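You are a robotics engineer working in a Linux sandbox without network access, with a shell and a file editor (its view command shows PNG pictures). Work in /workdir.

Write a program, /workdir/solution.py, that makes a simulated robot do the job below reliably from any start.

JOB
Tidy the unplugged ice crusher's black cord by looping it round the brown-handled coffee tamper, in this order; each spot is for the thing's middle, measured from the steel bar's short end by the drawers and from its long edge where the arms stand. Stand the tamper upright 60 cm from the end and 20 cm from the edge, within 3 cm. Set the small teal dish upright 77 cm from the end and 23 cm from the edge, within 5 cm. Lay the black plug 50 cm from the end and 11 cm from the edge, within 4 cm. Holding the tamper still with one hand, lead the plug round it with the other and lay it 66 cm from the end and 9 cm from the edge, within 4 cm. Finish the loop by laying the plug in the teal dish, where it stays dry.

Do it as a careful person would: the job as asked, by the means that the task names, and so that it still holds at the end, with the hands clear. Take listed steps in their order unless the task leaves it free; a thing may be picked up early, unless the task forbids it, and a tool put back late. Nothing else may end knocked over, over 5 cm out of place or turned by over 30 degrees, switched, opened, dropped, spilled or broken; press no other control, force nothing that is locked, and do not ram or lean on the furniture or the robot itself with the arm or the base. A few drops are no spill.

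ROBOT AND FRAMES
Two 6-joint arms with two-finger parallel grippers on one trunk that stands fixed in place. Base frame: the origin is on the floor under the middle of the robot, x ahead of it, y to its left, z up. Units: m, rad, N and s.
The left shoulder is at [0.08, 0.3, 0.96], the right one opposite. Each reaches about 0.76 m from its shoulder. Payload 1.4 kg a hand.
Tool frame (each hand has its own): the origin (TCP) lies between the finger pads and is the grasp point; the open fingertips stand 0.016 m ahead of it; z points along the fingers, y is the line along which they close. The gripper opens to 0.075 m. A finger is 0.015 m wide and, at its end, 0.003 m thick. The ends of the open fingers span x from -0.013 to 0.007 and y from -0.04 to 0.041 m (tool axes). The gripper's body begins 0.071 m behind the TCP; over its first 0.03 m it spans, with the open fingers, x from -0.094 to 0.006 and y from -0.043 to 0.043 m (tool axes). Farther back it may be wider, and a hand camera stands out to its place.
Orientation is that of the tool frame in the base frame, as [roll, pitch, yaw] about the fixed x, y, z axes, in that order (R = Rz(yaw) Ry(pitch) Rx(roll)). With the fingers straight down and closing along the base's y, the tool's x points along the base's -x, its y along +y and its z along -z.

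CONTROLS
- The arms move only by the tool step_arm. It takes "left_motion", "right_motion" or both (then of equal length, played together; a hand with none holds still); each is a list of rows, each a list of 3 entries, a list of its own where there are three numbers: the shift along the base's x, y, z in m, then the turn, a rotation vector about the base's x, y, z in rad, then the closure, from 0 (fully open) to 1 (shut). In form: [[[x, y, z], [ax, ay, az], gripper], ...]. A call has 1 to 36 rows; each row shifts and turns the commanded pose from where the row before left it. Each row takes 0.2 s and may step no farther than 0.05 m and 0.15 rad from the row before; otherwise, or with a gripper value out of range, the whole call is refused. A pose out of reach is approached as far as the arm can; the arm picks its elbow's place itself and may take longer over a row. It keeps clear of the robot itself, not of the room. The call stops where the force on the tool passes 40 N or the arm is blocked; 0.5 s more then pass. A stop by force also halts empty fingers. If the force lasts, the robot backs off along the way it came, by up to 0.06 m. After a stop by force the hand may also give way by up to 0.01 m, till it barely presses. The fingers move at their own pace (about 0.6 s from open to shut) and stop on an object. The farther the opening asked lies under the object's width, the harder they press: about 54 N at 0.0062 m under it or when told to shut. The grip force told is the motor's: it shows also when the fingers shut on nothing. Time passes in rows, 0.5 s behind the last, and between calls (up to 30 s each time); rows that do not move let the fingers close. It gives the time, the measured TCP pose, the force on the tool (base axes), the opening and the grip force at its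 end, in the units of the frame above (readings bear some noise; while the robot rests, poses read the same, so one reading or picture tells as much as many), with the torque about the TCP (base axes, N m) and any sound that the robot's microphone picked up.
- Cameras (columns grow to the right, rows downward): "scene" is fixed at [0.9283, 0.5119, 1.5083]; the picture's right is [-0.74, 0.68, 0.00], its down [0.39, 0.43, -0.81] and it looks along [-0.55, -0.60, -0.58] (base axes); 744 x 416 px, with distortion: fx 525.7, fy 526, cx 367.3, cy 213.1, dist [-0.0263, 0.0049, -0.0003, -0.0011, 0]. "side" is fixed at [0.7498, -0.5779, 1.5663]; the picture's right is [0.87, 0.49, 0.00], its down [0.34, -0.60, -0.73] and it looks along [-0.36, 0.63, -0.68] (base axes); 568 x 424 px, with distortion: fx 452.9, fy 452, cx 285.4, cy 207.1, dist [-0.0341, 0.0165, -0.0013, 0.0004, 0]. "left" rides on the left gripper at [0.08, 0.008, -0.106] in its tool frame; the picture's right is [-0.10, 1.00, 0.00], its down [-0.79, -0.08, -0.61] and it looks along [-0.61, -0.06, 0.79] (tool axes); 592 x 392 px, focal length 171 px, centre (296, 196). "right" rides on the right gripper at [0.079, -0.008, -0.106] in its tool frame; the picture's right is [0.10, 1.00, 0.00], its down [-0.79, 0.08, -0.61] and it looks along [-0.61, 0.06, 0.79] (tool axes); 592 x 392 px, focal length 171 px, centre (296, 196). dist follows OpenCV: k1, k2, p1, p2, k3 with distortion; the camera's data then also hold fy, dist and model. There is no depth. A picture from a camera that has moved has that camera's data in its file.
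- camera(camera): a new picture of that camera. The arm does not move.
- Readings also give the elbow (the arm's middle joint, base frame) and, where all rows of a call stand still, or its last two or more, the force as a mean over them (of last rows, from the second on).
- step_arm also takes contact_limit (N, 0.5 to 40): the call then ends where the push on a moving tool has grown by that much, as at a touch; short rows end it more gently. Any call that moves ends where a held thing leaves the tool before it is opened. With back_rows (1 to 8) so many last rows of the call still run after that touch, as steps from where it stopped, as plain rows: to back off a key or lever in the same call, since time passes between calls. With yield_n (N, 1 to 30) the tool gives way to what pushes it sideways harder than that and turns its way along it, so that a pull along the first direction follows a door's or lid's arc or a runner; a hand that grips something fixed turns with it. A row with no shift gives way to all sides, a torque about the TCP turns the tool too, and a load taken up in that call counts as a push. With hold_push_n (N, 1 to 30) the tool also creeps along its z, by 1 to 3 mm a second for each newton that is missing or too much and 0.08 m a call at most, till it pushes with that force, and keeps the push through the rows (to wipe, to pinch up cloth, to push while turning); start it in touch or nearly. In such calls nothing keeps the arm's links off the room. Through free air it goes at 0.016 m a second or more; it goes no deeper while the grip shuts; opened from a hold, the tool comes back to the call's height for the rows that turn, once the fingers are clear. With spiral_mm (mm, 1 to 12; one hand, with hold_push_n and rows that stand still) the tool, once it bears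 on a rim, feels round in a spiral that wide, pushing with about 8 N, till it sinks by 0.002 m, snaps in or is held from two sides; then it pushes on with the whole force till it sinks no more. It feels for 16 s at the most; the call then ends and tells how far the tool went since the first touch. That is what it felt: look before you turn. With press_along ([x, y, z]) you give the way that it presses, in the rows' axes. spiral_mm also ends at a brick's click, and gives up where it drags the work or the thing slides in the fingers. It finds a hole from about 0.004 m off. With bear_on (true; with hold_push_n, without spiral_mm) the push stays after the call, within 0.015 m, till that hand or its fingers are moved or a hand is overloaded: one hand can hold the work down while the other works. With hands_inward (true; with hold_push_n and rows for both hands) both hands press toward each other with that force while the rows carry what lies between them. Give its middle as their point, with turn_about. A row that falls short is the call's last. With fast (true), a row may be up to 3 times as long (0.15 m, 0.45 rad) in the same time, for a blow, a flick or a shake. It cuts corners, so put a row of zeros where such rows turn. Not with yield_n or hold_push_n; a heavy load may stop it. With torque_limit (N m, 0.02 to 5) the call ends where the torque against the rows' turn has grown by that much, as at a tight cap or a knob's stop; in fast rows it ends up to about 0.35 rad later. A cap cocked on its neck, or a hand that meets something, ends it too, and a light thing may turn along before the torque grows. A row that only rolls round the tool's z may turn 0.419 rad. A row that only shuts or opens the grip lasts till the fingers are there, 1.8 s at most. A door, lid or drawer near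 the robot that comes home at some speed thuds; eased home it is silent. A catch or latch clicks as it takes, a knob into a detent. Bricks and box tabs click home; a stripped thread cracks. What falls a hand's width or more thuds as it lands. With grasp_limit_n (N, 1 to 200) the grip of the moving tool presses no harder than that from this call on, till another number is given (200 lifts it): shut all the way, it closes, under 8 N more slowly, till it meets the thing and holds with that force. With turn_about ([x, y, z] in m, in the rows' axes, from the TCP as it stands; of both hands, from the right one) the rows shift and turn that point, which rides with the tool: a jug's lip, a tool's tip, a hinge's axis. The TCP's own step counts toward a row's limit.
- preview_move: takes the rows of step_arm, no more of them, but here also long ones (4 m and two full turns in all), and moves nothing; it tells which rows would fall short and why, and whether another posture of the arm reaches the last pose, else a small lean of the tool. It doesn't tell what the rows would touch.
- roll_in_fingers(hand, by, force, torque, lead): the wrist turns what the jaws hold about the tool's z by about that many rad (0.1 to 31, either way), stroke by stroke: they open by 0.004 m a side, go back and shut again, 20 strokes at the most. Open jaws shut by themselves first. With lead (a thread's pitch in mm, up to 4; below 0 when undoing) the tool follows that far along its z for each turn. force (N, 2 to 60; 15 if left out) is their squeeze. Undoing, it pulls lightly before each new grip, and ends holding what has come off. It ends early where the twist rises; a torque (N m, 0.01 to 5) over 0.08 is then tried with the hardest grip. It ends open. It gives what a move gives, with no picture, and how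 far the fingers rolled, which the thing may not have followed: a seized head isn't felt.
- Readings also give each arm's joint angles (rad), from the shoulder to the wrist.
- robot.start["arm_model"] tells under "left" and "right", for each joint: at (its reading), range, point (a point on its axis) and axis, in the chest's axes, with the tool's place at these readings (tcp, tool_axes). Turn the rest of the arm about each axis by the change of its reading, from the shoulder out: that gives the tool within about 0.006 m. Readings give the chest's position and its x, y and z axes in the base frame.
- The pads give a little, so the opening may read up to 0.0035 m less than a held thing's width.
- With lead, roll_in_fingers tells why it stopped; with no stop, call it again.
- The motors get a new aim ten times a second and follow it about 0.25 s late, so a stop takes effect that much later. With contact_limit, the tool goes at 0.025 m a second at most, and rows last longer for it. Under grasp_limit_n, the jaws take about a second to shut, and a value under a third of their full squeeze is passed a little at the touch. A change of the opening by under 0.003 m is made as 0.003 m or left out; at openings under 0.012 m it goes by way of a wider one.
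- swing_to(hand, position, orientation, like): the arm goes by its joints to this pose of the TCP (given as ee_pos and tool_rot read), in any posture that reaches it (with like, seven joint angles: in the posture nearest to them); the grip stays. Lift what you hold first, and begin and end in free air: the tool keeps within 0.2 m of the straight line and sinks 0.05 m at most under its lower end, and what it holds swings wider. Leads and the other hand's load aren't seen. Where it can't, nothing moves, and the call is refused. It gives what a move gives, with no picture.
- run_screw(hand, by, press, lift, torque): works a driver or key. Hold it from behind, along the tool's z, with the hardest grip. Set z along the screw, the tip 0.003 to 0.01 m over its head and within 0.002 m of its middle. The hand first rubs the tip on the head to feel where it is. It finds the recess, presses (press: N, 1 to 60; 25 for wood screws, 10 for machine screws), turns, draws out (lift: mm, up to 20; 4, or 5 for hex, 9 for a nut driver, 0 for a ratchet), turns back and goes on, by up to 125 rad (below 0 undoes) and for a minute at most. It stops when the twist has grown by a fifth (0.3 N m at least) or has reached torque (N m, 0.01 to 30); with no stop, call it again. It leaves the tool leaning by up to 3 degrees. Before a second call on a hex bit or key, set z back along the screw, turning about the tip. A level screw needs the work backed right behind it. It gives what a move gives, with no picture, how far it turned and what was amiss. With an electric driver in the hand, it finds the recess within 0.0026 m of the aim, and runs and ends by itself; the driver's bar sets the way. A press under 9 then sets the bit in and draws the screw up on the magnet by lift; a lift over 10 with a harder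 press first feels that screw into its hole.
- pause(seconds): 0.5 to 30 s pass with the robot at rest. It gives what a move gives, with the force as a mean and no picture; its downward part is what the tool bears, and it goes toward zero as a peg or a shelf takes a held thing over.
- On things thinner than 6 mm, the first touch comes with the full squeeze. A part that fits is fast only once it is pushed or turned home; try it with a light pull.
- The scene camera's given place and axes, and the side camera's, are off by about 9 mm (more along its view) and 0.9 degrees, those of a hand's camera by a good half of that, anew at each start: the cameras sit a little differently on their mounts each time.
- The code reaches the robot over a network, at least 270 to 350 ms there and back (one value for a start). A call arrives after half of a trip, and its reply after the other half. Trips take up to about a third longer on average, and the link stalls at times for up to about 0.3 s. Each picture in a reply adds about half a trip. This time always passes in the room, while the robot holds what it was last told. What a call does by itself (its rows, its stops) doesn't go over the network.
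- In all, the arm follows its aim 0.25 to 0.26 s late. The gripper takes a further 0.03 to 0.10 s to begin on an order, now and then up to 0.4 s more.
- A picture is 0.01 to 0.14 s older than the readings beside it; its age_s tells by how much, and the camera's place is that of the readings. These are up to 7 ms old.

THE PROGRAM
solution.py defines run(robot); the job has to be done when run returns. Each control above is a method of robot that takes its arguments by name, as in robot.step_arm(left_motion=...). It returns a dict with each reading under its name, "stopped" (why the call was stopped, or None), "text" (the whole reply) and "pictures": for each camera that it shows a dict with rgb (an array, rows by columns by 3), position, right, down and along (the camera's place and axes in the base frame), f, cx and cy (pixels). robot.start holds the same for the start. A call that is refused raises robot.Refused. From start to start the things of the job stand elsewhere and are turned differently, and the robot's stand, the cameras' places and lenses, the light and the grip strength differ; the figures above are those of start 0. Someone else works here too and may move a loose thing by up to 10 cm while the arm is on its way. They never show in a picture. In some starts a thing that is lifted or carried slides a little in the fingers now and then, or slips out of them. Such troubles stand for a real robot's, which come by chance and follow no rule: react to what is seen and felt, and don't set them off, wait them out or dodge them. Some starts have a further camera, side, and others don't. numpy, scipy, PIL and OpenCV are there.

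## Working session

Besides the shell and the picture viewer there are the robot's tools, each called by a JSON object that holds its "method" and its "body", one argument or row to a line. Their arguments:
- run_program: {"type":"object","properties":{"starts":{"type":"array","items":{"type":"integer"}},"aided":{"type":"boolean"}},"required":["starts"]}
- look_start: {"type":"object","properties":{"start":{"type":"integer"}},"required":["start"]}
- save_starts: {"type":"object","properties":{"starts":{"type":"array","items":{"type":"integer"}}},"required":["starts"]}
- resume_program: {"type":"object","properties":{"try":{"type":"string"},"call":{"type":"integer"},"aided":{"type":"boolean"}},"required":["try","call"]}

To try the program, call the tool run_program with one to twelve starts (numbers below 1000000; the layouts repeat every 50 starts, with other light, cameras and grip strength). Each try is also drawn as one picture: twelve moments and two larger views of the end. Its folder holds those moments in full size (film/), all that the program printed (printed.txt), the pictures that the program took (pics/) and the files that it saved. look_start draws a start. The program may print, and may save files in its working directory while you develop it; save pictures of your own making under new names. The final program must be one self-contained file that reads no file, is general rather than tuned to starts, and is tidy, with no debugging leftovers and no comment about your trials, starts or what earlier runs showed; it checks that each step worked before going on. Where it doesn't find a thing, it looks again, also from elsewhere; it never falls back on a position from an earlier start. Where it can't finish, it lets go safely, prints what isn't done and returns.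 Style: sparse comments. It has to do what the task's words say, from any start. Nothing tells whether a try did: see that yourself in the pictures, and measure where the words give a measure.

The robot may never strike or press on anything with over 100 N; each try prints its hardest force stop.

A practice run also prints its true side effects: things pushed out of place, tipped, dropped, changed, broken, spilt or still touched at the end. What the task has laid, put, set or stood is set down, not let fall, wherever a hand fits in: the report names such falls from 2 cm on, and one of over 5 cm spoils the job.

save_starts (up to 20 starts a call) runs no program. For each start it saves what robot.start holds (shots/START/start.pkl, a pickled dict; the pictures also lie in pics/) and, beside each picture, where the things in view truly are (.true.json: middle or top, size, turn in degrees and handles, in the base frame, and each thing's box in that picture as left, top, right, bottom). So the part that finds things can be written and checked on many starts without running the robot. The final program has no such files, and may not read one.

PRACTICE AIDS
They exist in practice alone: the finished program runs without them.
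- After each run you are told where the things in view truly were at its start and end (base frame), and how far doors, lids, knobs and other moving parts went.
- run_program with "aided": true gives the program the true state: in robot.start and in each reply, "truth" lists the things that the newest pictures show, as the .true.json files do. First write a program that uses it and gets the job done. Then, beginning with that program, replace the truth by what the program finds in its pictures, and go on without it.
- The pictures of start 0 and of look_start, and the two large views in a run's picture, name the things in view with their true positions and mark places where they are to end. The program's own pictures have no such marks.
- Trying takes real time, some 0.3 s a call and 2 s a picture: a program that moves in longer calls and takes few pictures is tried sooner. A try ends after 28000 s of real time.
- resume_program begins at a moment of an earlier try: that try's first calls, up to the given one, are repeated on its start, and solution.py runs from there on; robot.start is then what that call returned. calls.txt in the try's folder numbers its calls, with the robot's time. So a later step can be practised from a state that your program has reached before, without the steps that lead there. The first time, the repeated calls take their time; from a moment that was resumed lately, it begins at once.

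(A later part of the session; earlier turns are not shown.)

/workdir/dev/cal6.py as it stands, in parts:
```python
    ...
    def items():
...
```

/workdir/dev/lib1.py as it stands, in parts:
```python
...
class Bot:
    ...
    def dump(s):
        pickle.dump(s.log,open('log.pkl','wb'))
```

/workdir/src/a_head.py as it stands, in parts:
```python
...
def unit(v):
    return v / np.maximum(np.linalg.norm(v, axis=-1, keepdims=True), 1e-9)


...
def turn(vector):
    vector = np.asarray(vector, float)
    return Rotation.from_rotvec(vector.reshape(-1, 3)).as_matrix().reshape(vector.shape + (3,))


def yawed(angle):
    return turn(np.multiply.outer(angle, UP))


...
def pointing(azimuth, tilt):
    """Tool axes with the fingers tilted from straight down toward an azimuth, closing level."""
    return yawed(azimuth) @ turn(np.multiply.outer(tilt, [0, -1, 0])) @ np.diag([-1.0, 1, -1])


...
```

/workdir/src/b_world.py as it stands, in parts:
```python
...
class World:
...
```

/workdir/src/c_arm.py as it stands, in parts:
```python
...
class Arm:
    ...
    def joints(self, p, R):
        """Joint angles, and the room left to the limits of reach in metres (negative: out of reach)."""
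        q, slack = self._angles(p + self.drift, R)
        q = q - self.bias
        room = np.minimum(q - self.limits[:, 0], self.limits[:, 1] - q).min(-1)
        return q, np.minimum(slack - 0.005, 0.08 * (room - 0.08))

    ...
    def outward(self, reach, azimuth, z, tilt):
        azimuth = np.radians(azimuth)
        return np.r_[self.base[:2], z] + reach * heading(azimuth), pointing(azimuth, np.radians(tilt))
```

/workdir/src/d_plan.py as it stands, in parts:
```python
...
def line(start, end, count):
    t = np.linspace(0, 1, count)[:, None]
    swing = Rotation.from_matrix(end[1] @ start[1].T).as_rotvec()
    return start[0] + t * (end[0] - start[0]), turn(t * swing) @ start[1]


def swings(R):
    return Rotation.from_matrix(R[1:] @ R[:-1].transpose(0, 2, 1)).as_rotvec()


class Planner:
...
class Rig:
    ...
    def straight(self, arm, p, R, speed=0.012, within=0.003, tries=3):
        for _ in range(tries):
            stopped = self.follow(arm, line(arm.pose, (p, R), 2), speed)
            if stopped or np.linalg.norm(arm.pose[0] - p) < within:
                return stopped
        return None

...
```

```bash
cd /workdir; sed -n 200,400p src/f_eyes.py
```

```text
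        for view, edges in zip(views, soft):
            middles, fits = rough_poses(view, edges, centres[k])
            order = np.argsort(-fits - likely(middles, PLUG_TURNS))[:40]
            options.append((middles[order], PLUG_TURNS[order]))
    middles, axes = map(np.concatenate, zip(*options))
    scores, rng = score(middles, axes, soft), np.random.default_rng(0)
    for keep, spread, fields in ((32, 1.0, soft), (20, 0.7, soft), (10, 0.5, sharp), (4, 0.25, sharp)):
        order = np.argsort(-scores)[:keep]
        middles, axes = middles[order], axes[order]
        for _ in range(5):
            steps = spread * rng.normal(size=(keep, 30, 7)) * (rng.random((keep, 30, 7)) < 0.5) * (np.arange(30) > 0)[:, None]
            deeper = 0.04 * steps[..., 3:4] * (middles - views[rng.integers(len(views))].origin)[:, None]
            tried = (middles[:, None] + 0.0015 * steps[..., :3] + deeper).reshape(-1, 3)
            turned = (turn(0.15 * steps[..., 4:]) @ axes[:, None]).reshape(-1, 3, 3)
            fits = score(tried, turned, fields)
            pick = fits.reshape(keep, 30).argmax(1) + 30 * np.arange(keep)
            scores, middles, axes = fits[pick], tried[pick], turned[pick]
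    return scores.max(), middles[scores.argmax()], axes[scores.argmax()]


def darker(view, points, along):
    """How much these points look like a dark cord that runs this way, from about 0 to 1."""
    across = np.cross(along, unit(points - view.origin))
    pixels = view.project(points)
    aside = view.project(points + 0.0065 * unit(across)) - pixels
    aside *= np.maximum(2.6 / np.maximum(np.linalg.norm(aside, axis=-1, keepdims=True), 0.1), 1)
    middle, *sides = view.sample(view.shade[..., 1], np.array([pixels, pixels + aside, pixels - aside]))
    depth, clear = np.minimum(*sides) - middle, view.sample(view.clear, pixels)
    seen = np.maximum(depth / (np.abs(depth) + 0.1), -0.2) * np.minimum(1.4 * np.linalg.norm(across, axis=-1), 1)
    return clear * seen + (1 - clear) * 0.25


def trace_cord(views, plug, anchor):
    """The cord's likeliest course from the plug's middle to the crusher, and how well the pictures bear it out."""
    count = 34
    step, bends = CORD / count, grid([-0.55, -0.33, -0.15, 0, 0.15, 0.33, 0.55], [-0.3, 0, 0.3])
    ways = -pointing(*np.radians(grid(np.arange(0, 360, 8), np.arange(0, 125, 12)).T))[..., 2]
    points, scores = plug + RELIEF * ways, np.zeros(len(ways))
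    history = [(np.zeros(len(ways), int), points)]
    for left in step * np.arange(count)[::-1]:
        side = unit(np.cross(UP, ways + 1e-6))
        turned = unit(ways[:, None] + bends @ np.stack([side, np.cross(ways, side)], 1))
        turned[..., 2] = np.maximum(turned[..., 2], np.minimum(TOP + 0.0035 - points[:, 2:], 0) / step)
        came, turned = np.repeat(np.arange(len(ways)), len(bends)), unit(turned.reshape(-1, 3))
        ends = points[came] + step * turned
        gains = np.mean([darker(view, ends - share * step * turned, turned) for view in views for share in (0, 0.5)], 0)
        gains = np.minimum(gains, np.where((ends[:, 0] > anchor[0] - 0.012) & (np.abs(ends[:, 1] - anchor[1] - 0.07) < 0.09), 0.2, 1))
        scores = scores[came] + gains - 1.0 * ((turned - ways[came]) ** 2).sum(1) - 2 * np.minimum(ends[:, 2] - TOP, 0.08)
        last = min(left, 0.03)
        short = np.linalg.norm(anchor - [last, 0, 0] - ends, axis=1) - (left - last)
        promise = scores - 120 * np.maximum(short - 0.012, 0) + 2 * turned[:, 0] * (left < 0.02)
        order = np.argsort(-promise)[:12000]
        cells = np.round(np.c_[ends[order] / [0.004, 0.004, 0.008], 3 * turned[order]]) @ (211.0 ** np.arange(6))
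        order = order[np.sort(np.unique(cells, return_index=True)[1])[:2000]]
        points, ways, scores = ends[order], turned[order], scores[order]
        history.append((came[order], points))
    k, course = 0, []
    for came, points in reversed(history):
        course.append(points[k])
        k = came[k]
    return np.array(course + [plug]), (promise.max() - 2) / count


def winding(course):
    """How far a course has turned, seen from above, since it left the crusher."""
    return np.unwrap(np.r_[0, bearing(course[:-1] - course[1:])])[-1]


# The scores from which a fit counts.
SURE = {"tamper": 0.25, "dish": 0.22, "jigger": 0.3, "plug": 0.3, "crusher": 0.12, "cord": 0.3}
BALL = unit(grid(*[[-1.0, 0, 1]] * 3))


class Eyes:
    def __init__(self, rig, plan):
        self.rig, self.plan, self.world, self.things = rig, plan, plan.world, plan.world.things
        self.cameras = {arm: Camera(arm, rig.robot.start["pictures"][side]) for side, arm in rig.arms.items()}
        LOG("start", None, 0, rig.robot.start)  #DEV

    def view(self, arm):
        view = self.cameras[arm].view(self.rig.picture(arm.side))
        mate = self.rig.arms[SIDES[arm.side == "left"]]
        for centre, radius in zip(*mate.balls(*mate.pose, mate.width)):
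            view.hide(centre + 0.85 * radius * BALL)
        KEEP(view, arm)  #DEV
        return view

    def without(self, view, names):
        view = copy.copy(view)
        view.clear = view.clear.copy()
        for name in self.things.keys() & names:
            for part in sum(SHAPES[name], []):
                view.hide(part + self.things[name].at)
        return view

    def vantage(self, arm, points, far, had=()):
        """A pose from which the hand's camera looks steeply down on these points, apart from the views it has had."""
        at, camera = points.mean(0), self.cameras[arm]
        swing, steep, tilt, roll = np.radians(grid(np.arange(-80, 81, 20), np.arange(8, 66, 8), np.arange(10, 61, 10), np.arange(-100, 101, 20))).T
        lens = at - far * pointing(bearing(at - arm.base) + swing, steep)[..., 2]
        R = pointing(bearing(lens - arm.base), tilt) @ yawed(roll)
        p = lens - apply(R, camera.blank.origin)
        seen = camera.blank.sample(camera.blank.clear, camera.blank.project((points - p[:, None]) @ R)).mean(1)
        cost = self.plan.strain(arm, p, R, OPEN) + 2.5 * steep ** 2 + 10 * (1 - seen) + 0.12 * roll ** 2 + 60 * np.maximum(TOP + 0.11 - p[:, 2], 0)
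        for view in had:
            cost += 2 * np.exp(-(np.linalg.norm(lens - view.origin, axis=1) / (0.28 * far)) ** 2)
        mate = self.rig.arms[SIDES[arm.side == "left"]]
        centres, radii = mate.balls(*mate.pose, mate.width)
        line_of_sight = np.linspace(at, lens, 12, axis=1).reshape(-1, 3)
        cost += 60 * np.maximum(0.03 - (distance.cdist(line_of_sight, centres) - radii).min(1).reshape(-1, 12).min(1), 0)
        if cost.min() < 8 or far > 0.6:
            return p[cost.argmin()], R[cost.argmin()]
        return self.vantage(arm, points, far + 0.05, had)

    def places(self, view, near, radius):
        """Places on the bar within a radius that this view looks down on, and their spacing."""
        step = np.clip(0.011 * np.linalg.norm(near - view.origin), 0.0025, 0.005)
        places = around(np.r_[near[:2], TOP], radius, step)
        return places[(places[:, 0] > self.world.lip - 0.01) & (self.world.off_crusher(places) > 0.012)
                      & (unit(places - view.origin)[:, 2] < -0.33)
                      & (np.abs(view.project(places + 0.025 * UP) - view.centre) < view.centre).all(1)], step

    def sight(self, views, name, near, radius, twist=None):
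        """The best fit of a thing within a radius of a place: of a round thing in the last view, of the plug in all."""
        view = views[-1]
        places, step = self.places(view, near, radius)
        if name == "plug" and "dish" in self.things:
            places = places[apart(places, self.things["dish"].at) > 0.035]
        if not len(places):
            return Thing(name, near, 0.0)
        if name != "plug":
            score, at = find_round(view, name, places, step)
            return Thing(name, np.r_[at[:2] - 0.0025 * unit(at - view.origin)[:2], TOP], score)
        score, middle, axes = find_plug([self.without(view, {"tamper", "jigger"}) for view in views], places, twist)
        middle = middle - 0.002 * unit(middle - view.origin)
        twist = bearing(-axes[:, 1]) if twist is None else twist + wrap(bearing(-axes[:, 1]) - twist)
        return Thing(name, np.r_[middle[:2] - 0.0095 * axes[:2, 2], TOP], score + 0.08 * (len(views) > 1), middle, axes, twist)

    def update(self, views, name, radius):
        """Looks for a thing where it should be, then farther off; tells whether it is seen."""
        old = self.things[name]
        found = self.sight(views, name, old.at, 0.035, old.twist)
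        found.score += 0.05 * (apart(found.at, old.at) < 0.014)
        if found.score < SURE[name] + 0.08:
            found = max(found, self.sight(views, name, old.at, radius, old.twist), key=lambda thing: thing.score)
        SAW(found, old)  #DEV
        if found.score > SURE[name]:
            self.things[name] = found
        return found.score > SURE[name]

    def survey(self, views):
        """Finds the bar's edges and what stands on it in a view from each hand; names what is still missing."""
        world = self.world
        lips = [bar_edge(view, grid(np.arange(0.2, 0.62, 0.001), [view.origin[1] - 0.3], [TOP]), [0, 0.6, 0]) for view in views]
        if any(lip is None for lip in lips) or abs(lips[0][0] - lips[1][0]) > 0.015:
            return "bar's long edge"
        world.lip = (lips[0][0] + lips[1][0]) / 2
        end = bar_edge(views[1], grid([world.lip + 0.02], np.arange(-1, -0.3, 0.001), [TOP]), [0.45, 0, 0])
        if end is None:
            return "bar's short end"
        world.end = end[1]
        crusher, score = find_crusher(views, world.spot((0, 0)) + grid(np.arange(0.1, 0.55, 0.005), np.arange(0.2, 1.1, 0.005), [0]))
        if score < SURE["crusher"]:
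            return "ice crusher"
        world.crusher = crusher
        for name in SHAPES:
            for view in views:
                found = self.sight([view], name, np.r_[world.lip + 0.1, view.origin[1], TOP], 0.42)
                if found.score > (self.things[name].score if name in self.things else SURE[name]):
                    self.things[name] = found
            if name in self.things: SAW(self.things[name], None)  #DEV
        return next((name for name in SHAPES if name not in self.things), None)

    def follow_cord(self, views, radius):
        """Finds the plug and the cord's course to it; tells whether the pictures bear them out."""
        world = self.world
        if "plug" not in self.things:
            plug = self.sight(views, "plug", world.anchor, CORD + 0.05)
        elif self.update(views, "plug", radius):
            plug = self.things["plug"]
        else:
            return False
        if plug.score < SURE["plug"]:
            return False
        course, support = trace_cord([self.without(view, SHAPES) for view in views], plug.middle, world.anchor)
        twist = winding(course)
        NOTE("cord", round(support, 2), round(np.degrees(twist)), "plug", round(np.degrees(plug.twist)))  #DEV
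        if support < SURE["cord"]:
            return False
        if abs(wrap(plug.twist - twist)) > 0.8:
            plug = self.sight(views, "plug", plug.at, 0.015, twist)
        plug.twist = twist + wrap(plug.twist - twist)
        SAW(plug, None, course)  #DEV
        self.things["plug"], world.cord = plug, course
        return True
```

```bash
cd /workdir; cat src/g_job.py; cat dev/devlog.py; cat dev/n.sh; cat dev/saw.py; ls runs | tail -12
```

```text
# ---------------------------------------------------------------- the job

TRAVEL, CARRY, CREEP = 0.035, 0.013, 0.008
HANDOVER = (0.06, 0.75)
REST = (0.09, 0.58)
AIMS = {"tamper": (TAMPER_SPOT, 0.017), "dish": ((0.222, 0.778), 0.028)}


class Job:
    def __init__(self, robot):
        self.rig = Rig(robot)
        self.left, self.right = self.arms = [self.rig.arms[side] for side in SIDES]
        self.world = World()
        self.things = self.world.things
        self.plan = Planner(self.world, self.rig.arms)
        self.eyes = Eyes(self.rig, self.plan)
        _J[0] = self  #DEV

    def go(self, arm, p, R):
        for _ in range(3):
            if not self.rig.follow(arm, self.plan.route(arm, p, R), TRAVEL):
                return
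        raise Trouble(f"the {arm.side} arm is blocked")

    def home(self, arm):
        self.go(arm, *arm.outward(0.27, 10 if arm is self.left else -10, 1.1, 28))

    def survey(self):
        for arm in self.arms:
            p, R = arm.pose
            self.rig.straight(arm, np.r_[p[:2], max(0.97, p[2])], R, TRAVEL, tries=1)
        for reach, swing, z, tilt in ((0.3, 0, 1.11, 30), (0.33, -12, 1.17, 22), (0.27, 10, 1.16, 32)):
            for arm in self.arms:
                self.go(arm, *arm.outward(reach, swing - 10 * (arm is self.left), z, tilt))
            missing = self.eyes.survey([self.eyes.view(arm) for arm in self.arms])
            if not missing:
                return
        if missing != "jigger":
            raise Trouble(f"the {missing} was not found")

    def view_of(self, arm, points, far, had=()):
        self.go(arm, *self.eyes.vantage(arm, points, far, had))
        return self.eyes.view(arm)

    def find(self, arm, name):
        """Looks for a thing from where the hand is, then from one vantage after another."""
        views = [self.eyes.view(arm)]
        for far, radius in ((0, 0.13), (0.22, 0.13), (0.24, 0.15), (0.33, 0.2), (0.4, 0.4), (0.45, 0.5)):
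            if far:
                views.append(self.view_of(arm, around(self.things[name].at, 0.3 * far, 0.03), far, views))
            if self.eyes.update(views[-2:], name, radius):
                return self.things[name]
        raise Trouble(f"the {name} is not to be seen where it can be taken")

    def inspect(self, arm):
        """Finds the plug and traces the cord from above."""
        plug, world = self.things.get("plug"), self.world
        ends = np.array([plug.at if plug else world.spot((0.12, 0.42)), np.r_[world.anchor[:2] - [0.05, 0], TOP]])
        points = np.vstack([around(end, 0.08, 0.04) for end in np.linspace(*ends, 3)])
        views = []
        for far, radius in ((0.34, 0), (0.34, 0.13), (0.3, 0.2), (0.4, 0.4), (0.45, 0.5)):
            views.append(self.view_of(arm, points, far, views))
            if radius and self.eyes.follow_cord(views[-2:], radius):
                return
        raise Trouble("the plug and its cord were not found")

    def take(self, arm, name, planner, force=200):
        """Grips a thing as the planner says, after a close look, and gives the planned move."""
        self.world.misses = []
        for attempt in range(8):
            thing = self.things[name]
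            move = planner(thing)
            if move is None:
                raise Trouble(f"the {arm.side} hand can't move the {name}")
            NOTE("plan", name, arm.side, move.cost, "tilt", np.degrees(np.arccos(-move.R[0, 2, 2])), "y", move.R[0, :, 1])  #DEV
            self.go(arm, *backed_off(move.p[0], move.R[0]))
            near = arm.pose[0]
            seen = self.find(arm, name)
            shift = seen.centre - thing.centre
            askew = abs((seen.axes[:, 1] - thing.axes[:, 1]) @ move.R[0, :, 1]) if name == "plug" else 0
            if np.linalg.norm(shift) > 0.016 or askew > 0.4 + 0.1 * attempt:
                continue
            move.p[:2] += shift * [1, 1, 0]
            if np.linalg.norm(arm.pose[0] - near) > 0.01:
                self.go(arm, *backed_off(move.p[0], move.R[0]))
            self.rig.fingers(arm, move.opening)
            self.rig.straight(arm, *backed_off(move.p[0], move.R[0], 0.03), tries=1)
            self.rig.straight(arm, move.p[0], move.R[0])
            self.rig.fingers(arm, 0, force)
            self.eyes.view(arm)  #DEV
            if arm.width > 0.4 * thing.held:
                move.p = move.p + arm.pose[0] - move.p[0]
                return move
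            print("missed", name, arm.width)  #DEV
            self.world.misses.append(move.R[0])
            self.release(arm, move.opening)
            self.find(arm, name)
        raise Trouble(f"the {name} could not be gripped")

    def release(self, arm, opening, rise=0.0):
        self.rig.fingers(arm, opening)
        p, R = arm.pose
        self.rig.follow(arm, (np.array([p + rise * UP, backed_off(p, R)[0] + rise * UP]), np.array([R, R])), CARRY)
        self.rig.fingers(arm, OPEN)

    def carry(self, arm, name, path):
        stopped = (self.rig.follow(arm, path, CARRY, 5 if name == "plug" else 36)
                   or self.rig.straight(arm, path[0][-1], path[1][-1], tries=1))
        if stopped: print("carry", stopped)  #DEV
        if stopped or arm.width < 0.4 * self.things[name].held:
            raise Slipped(f"the {name} slipped or is caught")

    def put(self, arm, name, move, first=0, rise=0.0):
        """Makes the rest of a move, or as much of it as goes, sets the thing down and finds it again."""
        thing, last = self.things[name], len(move.p) - 1
        try:
            if first == 0:
                self.rig.straight(arm, move.p[1], move.R[1], tries=1)
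            self.carry(arm, name, move.part(first + 1, last - 1))
            self.rig.straight(arm, move.p[-1] - 0.002 * UP, move.R[-1], CREEP, tries=2)
        except Slipped:
            last = np.linalg.norm(move.p - arm.pose[0], axis=1).argmin()
            if arm.width > 0.4 * thing.held:
                self.rig.straight(arm, arm.pose[0] - (move.track[last, 2] - TOP) * UP, arm.pose[1], CREEP, tries=1)
        SEE("down")  #DEV
        thing.at = np.r_[(move.track[last] + arm.pose[0] - move.p[last])[:2], TOP]
        if name == "plug":
            thing.twist += move.spins[last]
        self.release(arm, min(OPEN, arm.width + thing.release - thing.held), rise)
        return self.find(arm, name)

    def shift(self, arm, name, goal):
        def planner(thing):
            grasps = tamper_grasps(thing) if name == "tamper" else dish_grasps(thing)
            return self.plan.transfer(arm, thing, grasps, goal)
        return self.put(arm, name, self.take(arm, name, planner))

    def row(self, place, lift, wish, weight):
        """A point on the plug's way: where, how high, the cord's wished heading there, and the weight of that wish."""
        return np.r_[self.world.spot(place) + lift * UP, np.radians(wish) - self.things["plug"].twist, weight]

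    def leading(self, arm, *ways, floor=0.0, into=()):
        """A planner for the first of these ways that the arm can go."""
        def planner(plug):
            for way in ways:
                rows = [self.row(*point) for point in way + [(way[-1][0], floor, *way[-1][2:])]]
                move = self.plan.lead(arm, plug, np.array([np.r_[plug.at, 0, 0], np.r_[plug.at[:2], rows[0][2], 0, 0]] + rows), into)
                if move:
                    return move
                NOTE("way fails")  #DEV
            return None
        return planner

    def lay(self, arm, *ways):
        return self.put(arm, "plug", self.take(arm, "plug", self.leading(arm, *ways)))

    def misplaced(self, name):
        return apart(self.things[name].at, self.world.spot(AIMS[name][0])) > AIMS[name][1]

    def stand(self, name):
        for _ in range(4):
            if not self.misplaced(name):
                return
            self.shift(self.left, name, self.world.spot(AIMS[name][0]))
        raise Trouble(f"the {name} is not on its spot")

    def park_tamper(self):
        world, tamper = self.world, self.things["tamper"]
        places = world.spot((0, 0)) + grid(np.arange(0.08, 0.3, 0.02), np.arange(0.8, 1.1, 0.02), [0])
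        cost = (apart(places, tamper.at) + 0.5 * apart(places, world.spot(TAMPER_SPOT))
                + 5 * np.maximum(0.13 - apart(places, self.things["dish"].at), 0)
                + 5 * np.maximum(0.19 - apart(places, world.spot(HANDOVER)), 0)
                + 5 * np.maximum(0.26 - apart(places, world.spot(TAMPER_SPOT)), 0)
                + 3 * np.maximum(apart(places, self.left.base) - 0.6, 0))
        self.shift(self.left, "tamper", places[cost.argmin()])
        self.home(self.left)

    def stretching(self):
        taut = self.world.measures(self.world.anchor + (CORD + RELIEF) * heading(np.radians(163)))
        way = [(taut, 0.02, -45, 1), ((0.13, 0.61), 0.02, -70, 0.6)]
        rest = [(REST, 0.015, -60, 0.6)]
        return self.leading(self.left, way + [((0.16, 0.57), 0.02, -70, 0.2)] + rest, way + rest,
                            [way[0], ((0.08, 0.6), 0.02, -70, 0.6)] + rest)

    def unwinding(self, arm):
        """A planner that pulls the cord out, turns the plug against its curl and lays it between the arms."""
        def planner(plug):
            twist, (depth, along) = np.degrees(plug.twist), self.world.measures(plug.at)
            most, wish = (max(twist - 230, -60), max(twist - 170, -30)) if twist > -30 else (max(twist, -30),) * 2
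            if along > 0.58:
                way = [(-0.08, 0.66 if arm is self.left else 0.58)] * 2
            elif twist > 40:
                way = [(0.14, 0.41)] * int(depth > 0.2 and twist > 200) + [(0.02, 0.47), (-0.1, 0.52), (-0.1, 0.56)]
            else:
                way = [(0.04, 0.6)]
            way = [(place, 0.025, most, 0.3) for place in way] + [(HANDOVER, 0.022, wish, 0.3)]
            return self.leading(arm, way)(plug)
        return planner

    def hand_over(self):
        for attempt in range(7):
            plug = self.things["plug"]
            if plug.twist < np.radians(80 + 12 * attempt) and self.stretching()(plug):
                if self.world.measures(plug.at)[1] > 0.58:
                    return
            TAG(f"hand{attempt}")  #DEV
            moves = {arm: self.unwinding(arm)(plug) for arm in (self.right, self.left)[:1 + (attempt > 0)]}
            arm = min(moves, key=lambda arm: moves[arm].cost if moves[arm] else np.inf)
            self.put(arm, "plug", self.take(arm, "plug", self.unwinding(arm)))
            self.inspect(arm)
            SEE()  #DEV
            self.home(arm)
        raise Trouble("the cord could not be unwound")

    def bend_cord(self):
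        """The left hand holds the plug while the right presses the cord into a bight round the tamper's spot."""
        left, right, rig, anchor = self.left, self.right, self.rig, self.world.anchor
        move = self.take(left, "plug", self.stretching())
        plug, (taut, bent) = self.things["plug"], move.marks[2:4]
        self.carry(left, "plug", move.part(1, taut))
        SEE("taut")  #DEV
        index = np.r_[taut, taut:bent + 1, bent]
        ends = (move.track + RELIEF * heading(plug.twist + move.spins))[index]
        span, near, far = apart(ends, anchor), 0.21, np.linspace(0.19, 0.18, len(index))
        angle = np.arccos(np.clip((near ** 2 + span ** 2 - far ** 2) / (2 * near * span), -1, 1))
        tips = anchor + near * heading(bearing(ends - anchor) + angle)
        tips[0] = anchor + near * heading(bearing(ends[0] - anchor) - 0.35)
        tips[-1] += 0.05 * unit(unit(anchor - tips[-1]) + unit(ends[-1] - tips[-1]))
        tips[:, 2] = TOP
        del self.things["plug"]
        p, R = self.plan.poke(right, tips, (move.p[index], move.R[index]))
        rig.fingers(right, 0, 10)
        self.go(right, p[0] + 0.07 * UP, R[0])
        rig.straight(right, p[0] + 0.025 * UP, R[0], tries=1)
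        aim = p[0] - 0.014 * UP
        rig.straight(right, aim, R[0], CREEP, tries=1)
        NOTE("over", right.pose[0][2] - aim[2])  #DEV
        rig.straight(right, right.pose[0] + max(right.pose[0][2] - aim[2] - 0.004, 0) * UP, R[0], CREEP, tries=1)
        p[:, 2] += right.pose[0][2] - p[0, 2]
        stopped = rig.together({right: (p[1:-1], R[1:-1]), left: move.part(taut, bent)}, 0.011)
        NOTE("lag", right.pose[0] - p[-2], left.pose[0] - move.p[bent], stopped)  #DEV
        SEE("push")  #DEV
        rig.straight(right, right.pose[0] + p[-1] - p[-2] + 0.01 * UP, R[-1], tries=1)
        self.release(right, 0, 0.04)
        self.home(right)
        self.things["plug"] = plug
        self.put(left, "plug", move, bent)
        self.home(left)

    def lay_at(self, spot, aim, ways):
        for _ in range(3):
            plug = self.lay(self.right, *ways(aim))
            miss = self.world.measures(plug.at) - spot
            SEE()  #DEV
            if np.linalg.norm(miss) < 0.03:
                return
            aim = aim - np.clip(0.4 * miss, -0.02, 0.02)
        print("not within")

    def lay_first(self):
        def ways(aim):
            return [[(over, 0.015, -50, 0.05), (aim, 0.012, -50, 0.3)] for over in ((0.225, 0.435), (0.2, 0.44), (0.16, 0.46))]
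        self.lay_at(FIRST_SPOT, np.array([0.115, 0.495]), ways)

    def hold_tamper(self, aims):
        """Takes hold of the tamper; gives the first aim for the plug at which both hands have room."""
        chosen = None

        def planner(tamper):
            nonlocal chosen
            if self.misplaced("tamper"):
                raise Displaced("the tamper is not on its spot")
            holds = [(self.plan.hold(self.left, tamper, self.right, self.row(aim, 0, -65, 1.5)), aim, rank)
                     for rank, aim in enumerate(aims)]
            hold, chosen, _ = min((h for h in holds if h[0]), key=lambda h: h[0].cost + 1.2 * h[2], default=(None,) * 3)
            return hold

        for _ in range(3):
            self.stand("tamper")
            try:
                self.take(self.left, "tamper", planner, 20)
                return np.array(chosen)
            except Displaced:
                print("displaced")  #DEV
                continue
        raise Trouble("the tamper could not be held")

    def lead_round(self):
        def ways(aim):
            start = [((0.085, 0.58), 0.012, -60, 0.1)] * int(self.world.measures(self.things["plug"].at)[1] < 0.56)
            return [start + detour + [(aim, 0.012, -65, 0.5)] for detour in ([(aim + (-0.05, 0.01), 0.012, -60, 0.1)], [])]
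        aim = self.hold_tamper([(0.078, 0.664), (0.07, 0.653), (0.072, 0.64)])
        NOTE("aim", aim)  #DEV
        self.lay_at(SECOND_SPOT, aim, ways)
        self.home(self.right)
        self.release(self.left, OPEN)

    def lay_in_dish(self):
        self.find(self.left, "plug")
        way = [((0.15, 0.75), 0.045, -70, 0.2), (self.world.measures(self.things["dish"].at), 0.045, -60, 0.3)]
        move = self.take(self.left, "plug", self.leading(self.left, way, floor=DISH_FLOOR + 0.008, into=("dish",)))
        try:  #DEV
            self.put(self.left, "plug", move, rise=0.025)
        except Trouble as t: print(t)  #DEV
        had = []  #DEV
        for _ in range(2): had.append(self.view_of(self.left, around(self.things["dish"].at, 0.08, 0.03), 0.24, had))  #DEV
        self.home(self.left)

    def run(self):
        world, left, right = self.world, self.left, self.right
        self.survey()
        TAG("start")  #DEV
        self.inspect(right)
        self.home(right)
        SEE()  #DEV
        TAG("park")  #DEV
        self.park_tamper()
        self.hand_over()
        TAG("bend")  #DEV
        self.bend_cord()
        self.inspect(right)
        self.home(right)
        SEE()  #DEV
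        print("wrap", np.degrees(world.wrapped(world.spot(TAMPER_SPOT))).round(), apart(world.cord, world.spot(TAMPER_SPOT)).min().round(3))  #DEV
        TAG("tamper")  #DEV
        self.stand("tamper")
        TAG("dish")  #DEV
        self.stand("dish")
        self.home(left)
        TAG("S3")  #DEV
        self.lay_first()
        TAG("S4")  #DEV
        self.inspect(right)
        print("wrap", np.degrees(world.wrapped(self.things["tamper"].at)).round())  #DEV
        self.home(right)
        self.lead_round()
        TAG("S5")  #DEV
        self.lay_in_dish()
        SEE()  #DEV


def run(robot):
    try:
        Job(robot).run()
    except Trouble as trouble:
        print("Not done:", trouble)
    finally: DUMP()  #DEV
import pickle, time
_LOG=[]; _TRUTH={}; _OUT=open('notes.txt','w'); _LAST=[None]; _CAL={}; _TAG=['']; _NOW=[()]; _J=[None]; _ERR=[]
NAMES={'tamper':'coffee tamper','dish':'olive dish','plug':'ice crusher plug','jigger':'copper jigger'}
def LOG(kind,who,n,reply):
    for t in reply.get('truth') or []: _TRUTH[t['name']]=t
    if kind=='pic': _LOG.append((_TAG[0],reply,_LAST[0])); _NOW[0]=[t['name'] for t in reply.get('truth') or []]
    else:
        _LAST[0]={k:v for k,v in reply.items() if k not in('pictures','arm_model')}
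        if kind=='start': _LOG.append(('start',reply,_LAST[0]))
        extra=[l for l in reply['text'].split('\n') if not l.startswith(('left_','right_','clock','chest','left joints','right joints','pictures'))]
        if who: NOTE(' ',kind,who,n,'t',reply['clock'],reply[who+'_ee_pos'],'F',reply[who+'_force'],'w',reply[who+'_gripper_width'],reply[who+'_grip_force'],reply['stopped'] or '',*extra)
def NOTE(*a):
    print(*[np.round(x,3) if isinstance(x,(np.ndarray,float)) else x for x in a],file=_OUT,flush=True)
def TAG(t): _TAG[0]=t; NOTE('==',t)
def KEEP(w,arm):
    _CAL[len(_LOG)-1]=dict(origin=w.origin,axes=w.axes,clear=np.packbits(w.clear>0),turned=w.turned,support=w.support,pose=arm.pose,saw=[])
def UV(at): return (_J[0].world.measures(np.array(at))*1000).round().astype(int)
def SAW(th,old,course=None):
    k=max(_CAL);_CAL[k]['saw'].append(dict(th.__dict__,course=course,old=old and old.at));e=''
    if NAMES[th.name] in _NOW[0]: e='err '+str(((th.at-_TRUTH[NAMES[th.name]]['centre'])[:2]*1000).round())
    NOTE('saw',k,th.name,round(th.score,2),UV(th.at),'was',old and UV(old.at),'' if th.twist is None else round(np.degrees(th.twist)),e)
def SEE(sub=None):
    j=_J[0];tag=_TAG[0]
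    if sub: _TAG[0]=tag+' '+sub
    j.rig.picture('scene');_TAG[0]=tag
    if sub: return
    p=j.things.get('plug');a=[tag,UV(p.at),'th',round(np.degrees(p.twist))]
    if _TRUTH:
        c=_TRUTH['steel bar top']['top'];o=np.array([c[0]-.375,c[1]-1.143,TOP]);f=lambda n:((np.array(_TRUTH[NAMES[n]]['centre'])-o)*1000).round().astype(int)
        a+=['true',f('plug')]+(['tamper',f('tamper')[:2],'dish',f('dish')[:2]] if tag=='S5' else [])
    elif tag=='S5': a+=['tamper',UV(j.things['tamper'].at),'dish',UV(j.things['dish'].at)]
    print(*a);NOTE(*a)
def DUMP(): pickle.dump(_LOG,open('log.pkl','wb'));pickle.dump(_CAL,open('cal.pkl','wb'))
grep -v "^  step\|^   lag" /workdir/runs/$1/notes.txt | cut -c1-170
# saw.py RUN KSPEC [ncol]: hand pictures with what the program found in them
from pp import *
run=sys.argv[1];L=pickle.load(open(f'/workdir/runs/{run}/log.pkl','rb'));C=pickle.load(open(f'/workdir/runs/{run}/cal.pkl','rb'))
ks=[k for p in sys.argv[2].split(',') for k in (range(int(p.split('-')[0]),int(p.split('-')[1])+1) if '-' in p[1:] else [int(p)%len(L)]) if k<len(L)]
ims=[];sc=float(os.environ.get('SC',.85))
for k in ks:
    cam,pic=next(iter(L[k][1]['pictures'].items()))
    im=(255*(pic['rgb']/255.)**.7).astype(np.uint8)
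    if k in C:
        c=C[k];w=View(dict(pic,position=c['origin'],right=c['axes'][0],down=c['axes'][1],along=c['axes'][2]));im=cv2.resize(im,None,fx=sc,fy=sc,interpolation=cv2.INTER_CUBIC);txt=''
        dot=lambda q,col:cv2.circle(im,tuple(np.round(((q+.5)*sc-.5)*16).astype(int)),12,col,-1,cv2.LINE_AA,4)
        for s in c['saw']:
            txt+=f" {s['name']} {s['score']:.2f}"
            if s['score']<=0.05: continue
            if s['name']=='plug':
                for q,g in zip(*[a[0] for a in PLUG.template(w,s['middle'][None],s['axes'][None])]):
                    if abs(g).sum()>0: dot(q,(0,255,0))
            else:
                for parts in SHAPES[s['name']]:
                    for q in w.outline([p+s['at'] for p in parts],24)[0]: dot(q,(0,255,255))
            if s['course'] is not None:
                for q in w.project(s['course']): dot(q,(255,0,255))
        im=im[::-1,::-1].copy()
    else:
        if os.environ.get('NOSCENE'): continue
        txt='';im=cv2.resize(im[60:360,130:583] if cam=='scene' else im,(int(592*sc),int(392*sc)))
    cv2.putText(im,f"{k} {cam} {L[k][0]}{txt}",(3,14),0,.5,(255,255,0),1);ims.append(im)
save('/workdir/view/m.png',tile(ims,int(sys.argv[3]) if len(sys.argv)>3 else 3))
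022_start54
022_start55
022_start77
022_start96
023_start110
023_start120
024_start101
024_start102
024_start103
024_start107
024_start108
024_start120
```

View /workdir/start0/pics/000_scene.png

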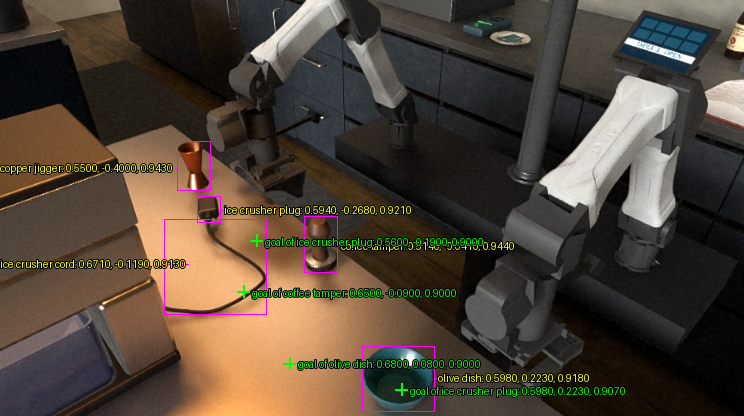

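```bash
cd /workdir; cat dev/pp.py; ls runs/024_start108 runs/024_start108/film; sh dev/n.sh 024_start108 | head -90
```

```text
import sys; sys.path.insert(0,'/workdir/dev')
from common import *
import time,types
def patched(s):
    for e in filter(None,os.environ.get('SUB','').split(';;')): s=s.replace(*e.split('=>'))
    return s
def NOTE(*a): pass
def LOG(*a): pass
KEEP=SAW=LOG
for f in('a_head.py','b_world.py','c_arm.py','d_plan.py','e_view.py','f_eyes.py'):
    if os.path.exists('/workdir/src/'+f): exec(compile(patched(open('/workdir/src/'+f).read()),f,'exec'))
NAMES={'tamper':'coffee tamper','dish':'olive dish','plug':'ice crusher plug','jigger':'copper jigger'}
RUNS=[os.path.basename(d) for r in('020','021','022','018','019') for d in sorted(glob.glob(f'/workdir/runs/{r}_*')) if '54' not in d]
def calibrate(run):
    st=pickle.load(open(f'/workdir/runs/{run}/log.pkl','rb'))[0][1];rig=Rig(types.SimpleNamespace(start=st))
    cams={s:Camera(rig.arms[s],st['pictures'][s]) for s in SIDES};out={}
    for v in views(run):
        if v['k']==0: continue
        rig.note(v['last']);w=cams[v['cam']].view(v['pic']);mate=rig.arms[SIDES[v['cam']=='left']]
        out[v['k']]=dict(origin=w.origin,axes=w.axes,clear=np.packbits(w.clear>0),turned=w.turned,support=w.support,mate=mate.balls(*mate.pose,mate.width),pose=rig.arms[v['cam']].pose)
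    pickle.dump(out,open(f'/workdir/runs/{run}/cal.pkl','wb'))
def cviews(run,test=lambda v:True,opened=True):
    C=pickle.load(open(f'/workdir/runs/{run}/cal.pkl','rb'))
    for v in views(run):
        if v['k']==0 or opened and v['last'][v['cam']+'_gripper_width']<.07: continue
        c=C[v['k']];v.update(c);v['pic']=dict(v['pic'],position=c['origin'],right=c['axes'][0],down=c['axes'][1],along=c['axes'][2])
        if not test(v): continue
        w=View(v['pic']);w.clear=np.unpackbits(c['clear']).reshape(392,592).astype(np.float32);v['w']=w
        yield v
if __name__=='__main__':
    for run in RUNS[int(sys.argv[1])::2]: calibrate(run)
runs/024_start108:
cal.pkl
calls.txt
film
film.png
log.pkl
notes.txt
pics
printed.txt
solution.py

runs/024_start108/film:
00_0s.png
01_34s.png
02_74s.png
03_98s.png
04_131s.png
05_175s.png
06_231s.png
07_300s.png
08_373s.png
09_430s.png
10_480s.png
11_517s.png
saw 2 tamper 0.41 [ 75 631] was None  err [ 2. -5.]
saw 2 dish 0.44 [132 856] was None  err [-0. -4.]
saw 2 jigger 0.66 [ 94 293] was None  err [ 0. -4.]
== start
cord 0.45 124 plug 135
saw 4 plug 0.46 [203 537] was None 135 err [-1.  1.]
start [203 537] th 135 true [205 532  20]
== park
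plan tamper left 0.028 tilt 50.0 y [0.559 0.829 0.   ]
saw 6 tamper 0.43 [ 62 574] was [ 75 631]  err [ 3. -2.]
plan tamper left 0.009 tilt 50.0 y [0.559 0.829 0.   ]
saw 7 tamper 0.45 [ 63 574] was [ 62 574]  err [ 4. -2.]
saw 10 tamper 0.4 [263 860] was [263 861]  err [1. 2.]
== hand0
twists [135. 115.  -5.  -5.  -5.  65.  65.] lean [ 0.  0. 35. 49. 50.  0.  0.] 16.246
twists [135. 115.  -5.  -5.  -5.  65.  65.] lean [ 0.  0. 35. 49. 50.  0.  0.] 16.246
plan plug right 16.246 tilt 52.0 y [-0.902  0.43   0.033]
saw 11 plug 0.22 [185 503] was [203 537] 155 err [-20. -34.]
saw 12 plug 0.32 [210 537] was [203 537] 124 err [ 5. -0.]
saw 15 plug 0.39 [192 525] was [127 509] 121 err [ 6. -1.]
saw 17 plug 0.51 [188 522] was [192 525] 121 err [ 2. -4.]
cord 0.45 124 plug 121
saw 17 plug 0.51 [188 522] was None 121 err [ 2. -4.]
hand0 [188 522] th 121 true [187 522  20]
== hand1
twists [121. 101.  -9.   1.   1.  41.  41.] lean [ 0.  0.  0. 11. 22.  0.  0.] 9.641
twists [121. 101.   1.  11.  11.  41.  41.] lean [ 0.  0. 42. 11. 21. 22. 22.] 13.938
twists [121. 101.  -9.   1.   1.  41.  41.] lean [ 0.  0.  0. 11. 22.  0.  0.] 9.641
plan plug right 9.641 tilt 56.0 y [-0.847 -0.168 -0.505]
saw 19 plug 0.43 [190 524] was [188 522] 113 err [ 4. -2.]
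saw 22 plug 0.49 [ 68 741] was [ 60 751] 34 err [9. 1.]
saw 24 plug 0.38 [ 61 736] was [ 68 741] -24 err [ 2. -4.]
cord 0.57 -20 plug -24
saw 24 plug 0.38 [ 61 736] was None -24 err [ 2. -4.]
hand1 [ 61 736] th -24 true [ 60 736  20]
twists [-24. -24. -44. -64. -64. -54. -54.] lean [ 0.  0.  0.  0. 10.  0.  0.] 0.529
== bend
twists [-24. -24. -44. -64. -64. -54. -54.] lean [ 0.  0.  0.  0. 10.  0.  0.] 0.529
plan plug left 0.529 tilt 40.0 y [0.356 0.925 0.131]
saw 26 plug 0.54 [ 63 737] was [ 61 736] -27 err [ 4. -3.]
poke [[  0. -10. -10. -10. -10. -10. -10. -10. -10. -10. -10. -10. -10.]
 [ 39.  30.  24.  21.  21.  21.  21.  21.  21.  21.  21.  24.  27.]] [0.025 0.047 0.058 0.086 0.093 0.095 0.08  0.068 0.059 0.051 0.046 0.041
 0.063]
over 0.016
lag [ 0.017  0.018 -0.002] [-0.014 -0.    -0.002] None
saw 31 plug 0.48 [ 85 591] was [ 91 579] -83 err [ 4. -3.]
saw 33 plug 0.54 [ 84 594] was [ 85 591] -90 err [3. 0.]
cord 0.64 -92 plug -90
saw 33 plug 0.54 [ 84 594] was None -90 err [3. 0.]
bend [ 84 594] th -90 true [ 82 590  20]
== tamper
plan tamper left 0.079 tilt 54.0 y [0.669 0.743 0.   ]
saw 35 tamper 0.4 [265 857] was [263 860]  err [ 3. -1.]
saw 38 tamper 0.39 [204 597] was [202 597]  err [ 5. -2.]
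== dish
plan dish left 0.002 tilt 24.0 y [-0.859  0.312 -0.407]
saw 39 dish 0.32 [130 861] was [132 856]  err [-2.  1.]
saw 42 dish 0.34 [230 780] was [226 777]  err [1. 2.]
== S3
twists [-90. -90. -60. -60. -60.] lean [ 0.  0. 15.  0.  0.] 0.515
plan plug right 0.515 tilt 20.0 y [-0.94   0.098 -0.327]
saw 43 plug 0.51 [ 84 594] was [ 84 594] -90 err [ 3. -0.]
saw 46 plug 0.53 [113 482] was [115 495] -63 err [ 4. -5.]
S3 [113 482] th -63 true [110 483  20]
== S4
saw 49 plug 0.5 [109 483] was [113 482] -65 err [-0. -4.]
cord 0.63 -68 plug -65
saw 49 plug 0.5 [109 483] was None -65 err [-0. -4.]
hold gap 0.032 [ 0.259 -0.903 -0.342]
hold gap 0.043 [ 0.259 -0.903 -0.342]
hold gap 0.038 [ 0.203 -0.957 -0.208]
plan tamper left 2.11 tilt 70.0 y [ 0.904  0.351 -0.243]
saw 50 tamper 0.43 [203 598] was [204 597]  err [ 4. -1.]
aim [0.07  0.653]
twists [-65. -65. -55. -35. -35. -35.] lean [0. 0. 0. 0. 0. 0.] 2.435
plan plug right 2.435 tilt 56.0 y [0.578 0.802 0.148]
saw 52 plug 0.57 [110 487] was [109 483] -61 err [ 1. -0.]
saw 55 plug 0.45 [ 64 651] was [ 73 654] -44 err [2. 0.]
S4 [ 64 651] th -44 true [ 63 647  20]
== S5
saw 57 plug 0.25 [164 572] was [ 64 651] -46 err [102. -79.]
saw 58 plug 0.41 [ 71 645] was [ 64 651] -46 err [ 9. -6.]
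twists [-46. -46. -66. -56. -56.] lean [0. 0. 0. 0. 0.] 0.324
plan plug left 0.324 tilt 56.0 y [ 0.731  0.682 -0.027]
saw 59 plug 0.5 [ 66 651] was [ 71 645] -46 err [ 4. -0.]
saw 62 plug 0.27 [250 743] was [234 778] -55 err [ 18. -33.]
saw 63 plug 0.24 [251 781] was [234 778] -61 err [19.  5.]
saw 64 plug 0.37 [242 780] was [234 778] -89 err [10.  4.]
S5 [242 780] th -89 true [233 772  32] tamper [200 595] dish [228 775]
```

View /workdir/runs/024_start108/film.png

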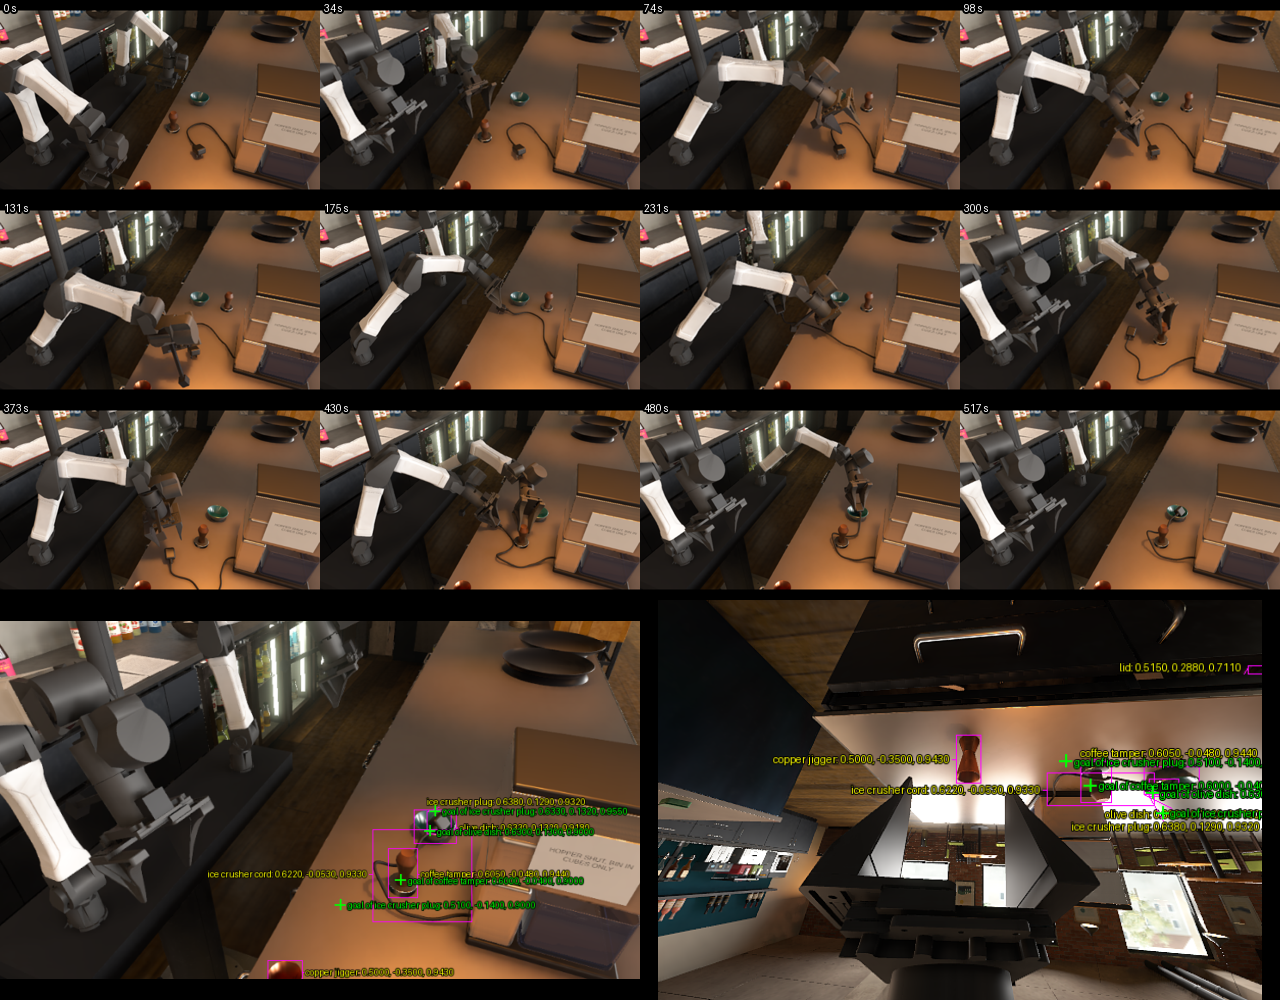

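```bash
cd /workdir; cp -r src src_v4; grep -h -o "as far as[^|]*" runs/02[0-4]_*/notes.txt | cut -c1-220 | sed 's/[0-9]\+\.[0-9]*/N/g; s/rows\? [0-9, -]*/row N /' | sort | uniq -c | sort -rn | head -20
cat > dev/mapself.py <<'E'
import pickle
def run(robot):
    rig=Rig(robot);arm=rig.arms['right'];world=World();plan=Planner(world,rig.arms);world.lip=.9
    rng=np.random.default_rng(1);out=[]
    p,R=arm.pose;rig.straight(arm,np.r_[p[:2],1.02],R,.035,tries=1)
    L=rig.arms['left'];p,R=L.pose;rig.straight(L,np.r_[p[:2],1.02],R,.035,tries=1)
    rig.straight(arm,*arm.outward(.3,20,1.0,10),.035,tries=1)
    start=arm.read
    while len(out)<500:
        az=rng.uniform(-20,85);r=rng.uniform(.08,.22);z=rng.uniform(.92,1.05)
        p=arm.outward(r,az,z,0)[0];R=pointing(rng.uniform(-np.pi,np.pi),rng.uniform(0,.9))@np.eye(3)
        d=R[:,2];R0=pointing(np.radians(az),0.);ax=np.cross(R0[:,2],d);R=turn(unit(ax)*np.arccos(R0[:,2]@d))@R0@yawed(rng.uniform(-2,2))
        P,Q=line(start,(p,R),21)
        if (arm.joints(P,Q)[1]<-.004).any(): continue
        rows=[[a.tolist(),b.tolist(),0] for a,b in zip(np.diff(P,axis=0),swings(Q))]
        rep=robot.preview_move(right_motion=rows)
        out.append((P,Q,rep['text']))
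        if len(out)<4: print(rep['text'][:600])
    pickle.dump((out,{k:v for k,v in robot.start.items() if k!='pictures'}),open('map.pkl','wb'))
E
(cat src/a_head.py; echo "def NOTE(*a): pass"; echo "LOG=NOTE"; cat src/b_world.py src/c_arm.py src/d_plan.py dev/mapself.py) > solution.py
```

```text
      4 as far as the arm can: row N (row 6: joint 4 at its end (1 is at the shoulder); short by N m and N rad)
      4 as far as the arm can: row N (row 3: joint 4 at its end (1 is at the shoulder); short by N m and N rad)
      4 as far as the arm can: row N (row 1: the arm can't take that pose from this posture; short by N m and N rad)
      3 as far as the arm can: row N (row 5: joint 4 at its end (1 is at the shoulder); short by N m and N rad)
      3 as far as the arm can: row N (row 2: joint 4 at its end (1 is at the shoulder); short by N m and N rad)
      2 as far as the arm can: row N (row 3: the arm can't take that pose from this posture; short by N m and N rad)
      2 as far as the arm can: row N (row 1: the arm can't take that pose from this posture; short by N m and N rad) stops so far: 1
      1 as far as the arm can: row N (row 7: joint 4 at its end (1 is at the shoulder); short by N m and N rad)
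      1 as far as the arm can: row N (row 5: the arm would meet the other arm; short by N m and N rad)
      1 as far as the arm can: row N (row 5: the arm can't take that pose from this posture; short by N m and N rad)
      1 as far as the arm can: row N (row 4: the arm would meet the other arm; short by N m and N rad)
      1 as far as the arm can: row N (row 2: the arm can't take that pose from this posture; short by N m and N rad)
      1 as far as the arm can: row N (row 1: the arm would meet the robot's body; short by N m and N rad)
      1 as far as the arm can: row N (row 1: the arm would meet the other arm; short by N m and N rad)
      1 as far as the arm can: row N (row 1: the arm is stretched; short by N m and N rad) stops so far: 1
      1 as far as the arm can: row N (row 1: joint 4 at its end (1 is at the shoulder); short by N m and N rad)
```

{"method": "run_program", "body": {
  "starts": [0]
}}

```text
start 0: the program ran to its end; ended at 174 s after 503 calls; force stops 0; side effects: none; picture: runs/025_start0/film.png
truly, at the start (base frame, m): coffee tamper middle [0.514, -0.041, 0.944], turned 91.0 degrees; steel bar top top [0.83, 0.45, 0.9], turned -90.0 degrees; olive dish middle [0.598, 0.223, 0.918], turned -88.0 degrees; ice crusher plug middle [0.594, -0.268, 0.921], turned 154.0 degrees; copper jigger middle [0.55, -0.4, 0.943], turned 90.0 degrees; ice crusher cord middle [0.671, -0.119, 0.913]; spoon drawer middle [0.673, -0.4, 0.722], slid to 0.0 (shut 0.0, open 0.46); ice maker flap middle [0.441, 0.665, 0.671], turned to -0.0 degrees (shut 0.0, open 95.0); juice cupboard door middle [0.46, 0.139, 0.474], turned to 0.0 degrees (shut 0.0, open 105.0)
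truly, at the end (base frame, m): coffee tamper middle [0.514, -0.041, 0.944], turned 91.0 degrees; steel bar top top [0.83, 0.45, 0.9], turned -90.0 degrees; olive dish middle [0.598, 0.223, 0.918], turned -88.0 degrees; ice crusher plug middle [0.594, -0.268, 0.921], turned 154.0 degrees; copper jigger middle [0.55, -0.4, 0.943], turned 90.0 degrees; ice crusher cord middle [0.671, -0.119, 0.913]
truly, parts that move: spoon drawer slides from 0 (shut) to 460 (open) mm: 0 at the start, 0 to 0 on the way, 0 at the end; ice maker flap turns from 0 (shut) to 95 (open) degrees: -0 at the start, -0 to -0 on the way, -0 at the end; juice cupboard door turns from 0 (shut) to 105 (open) degrees: 0 at the start, 0 to 0 on the way, 0 at the end
every row is in reach
every row is in reach
every row is in reach
```

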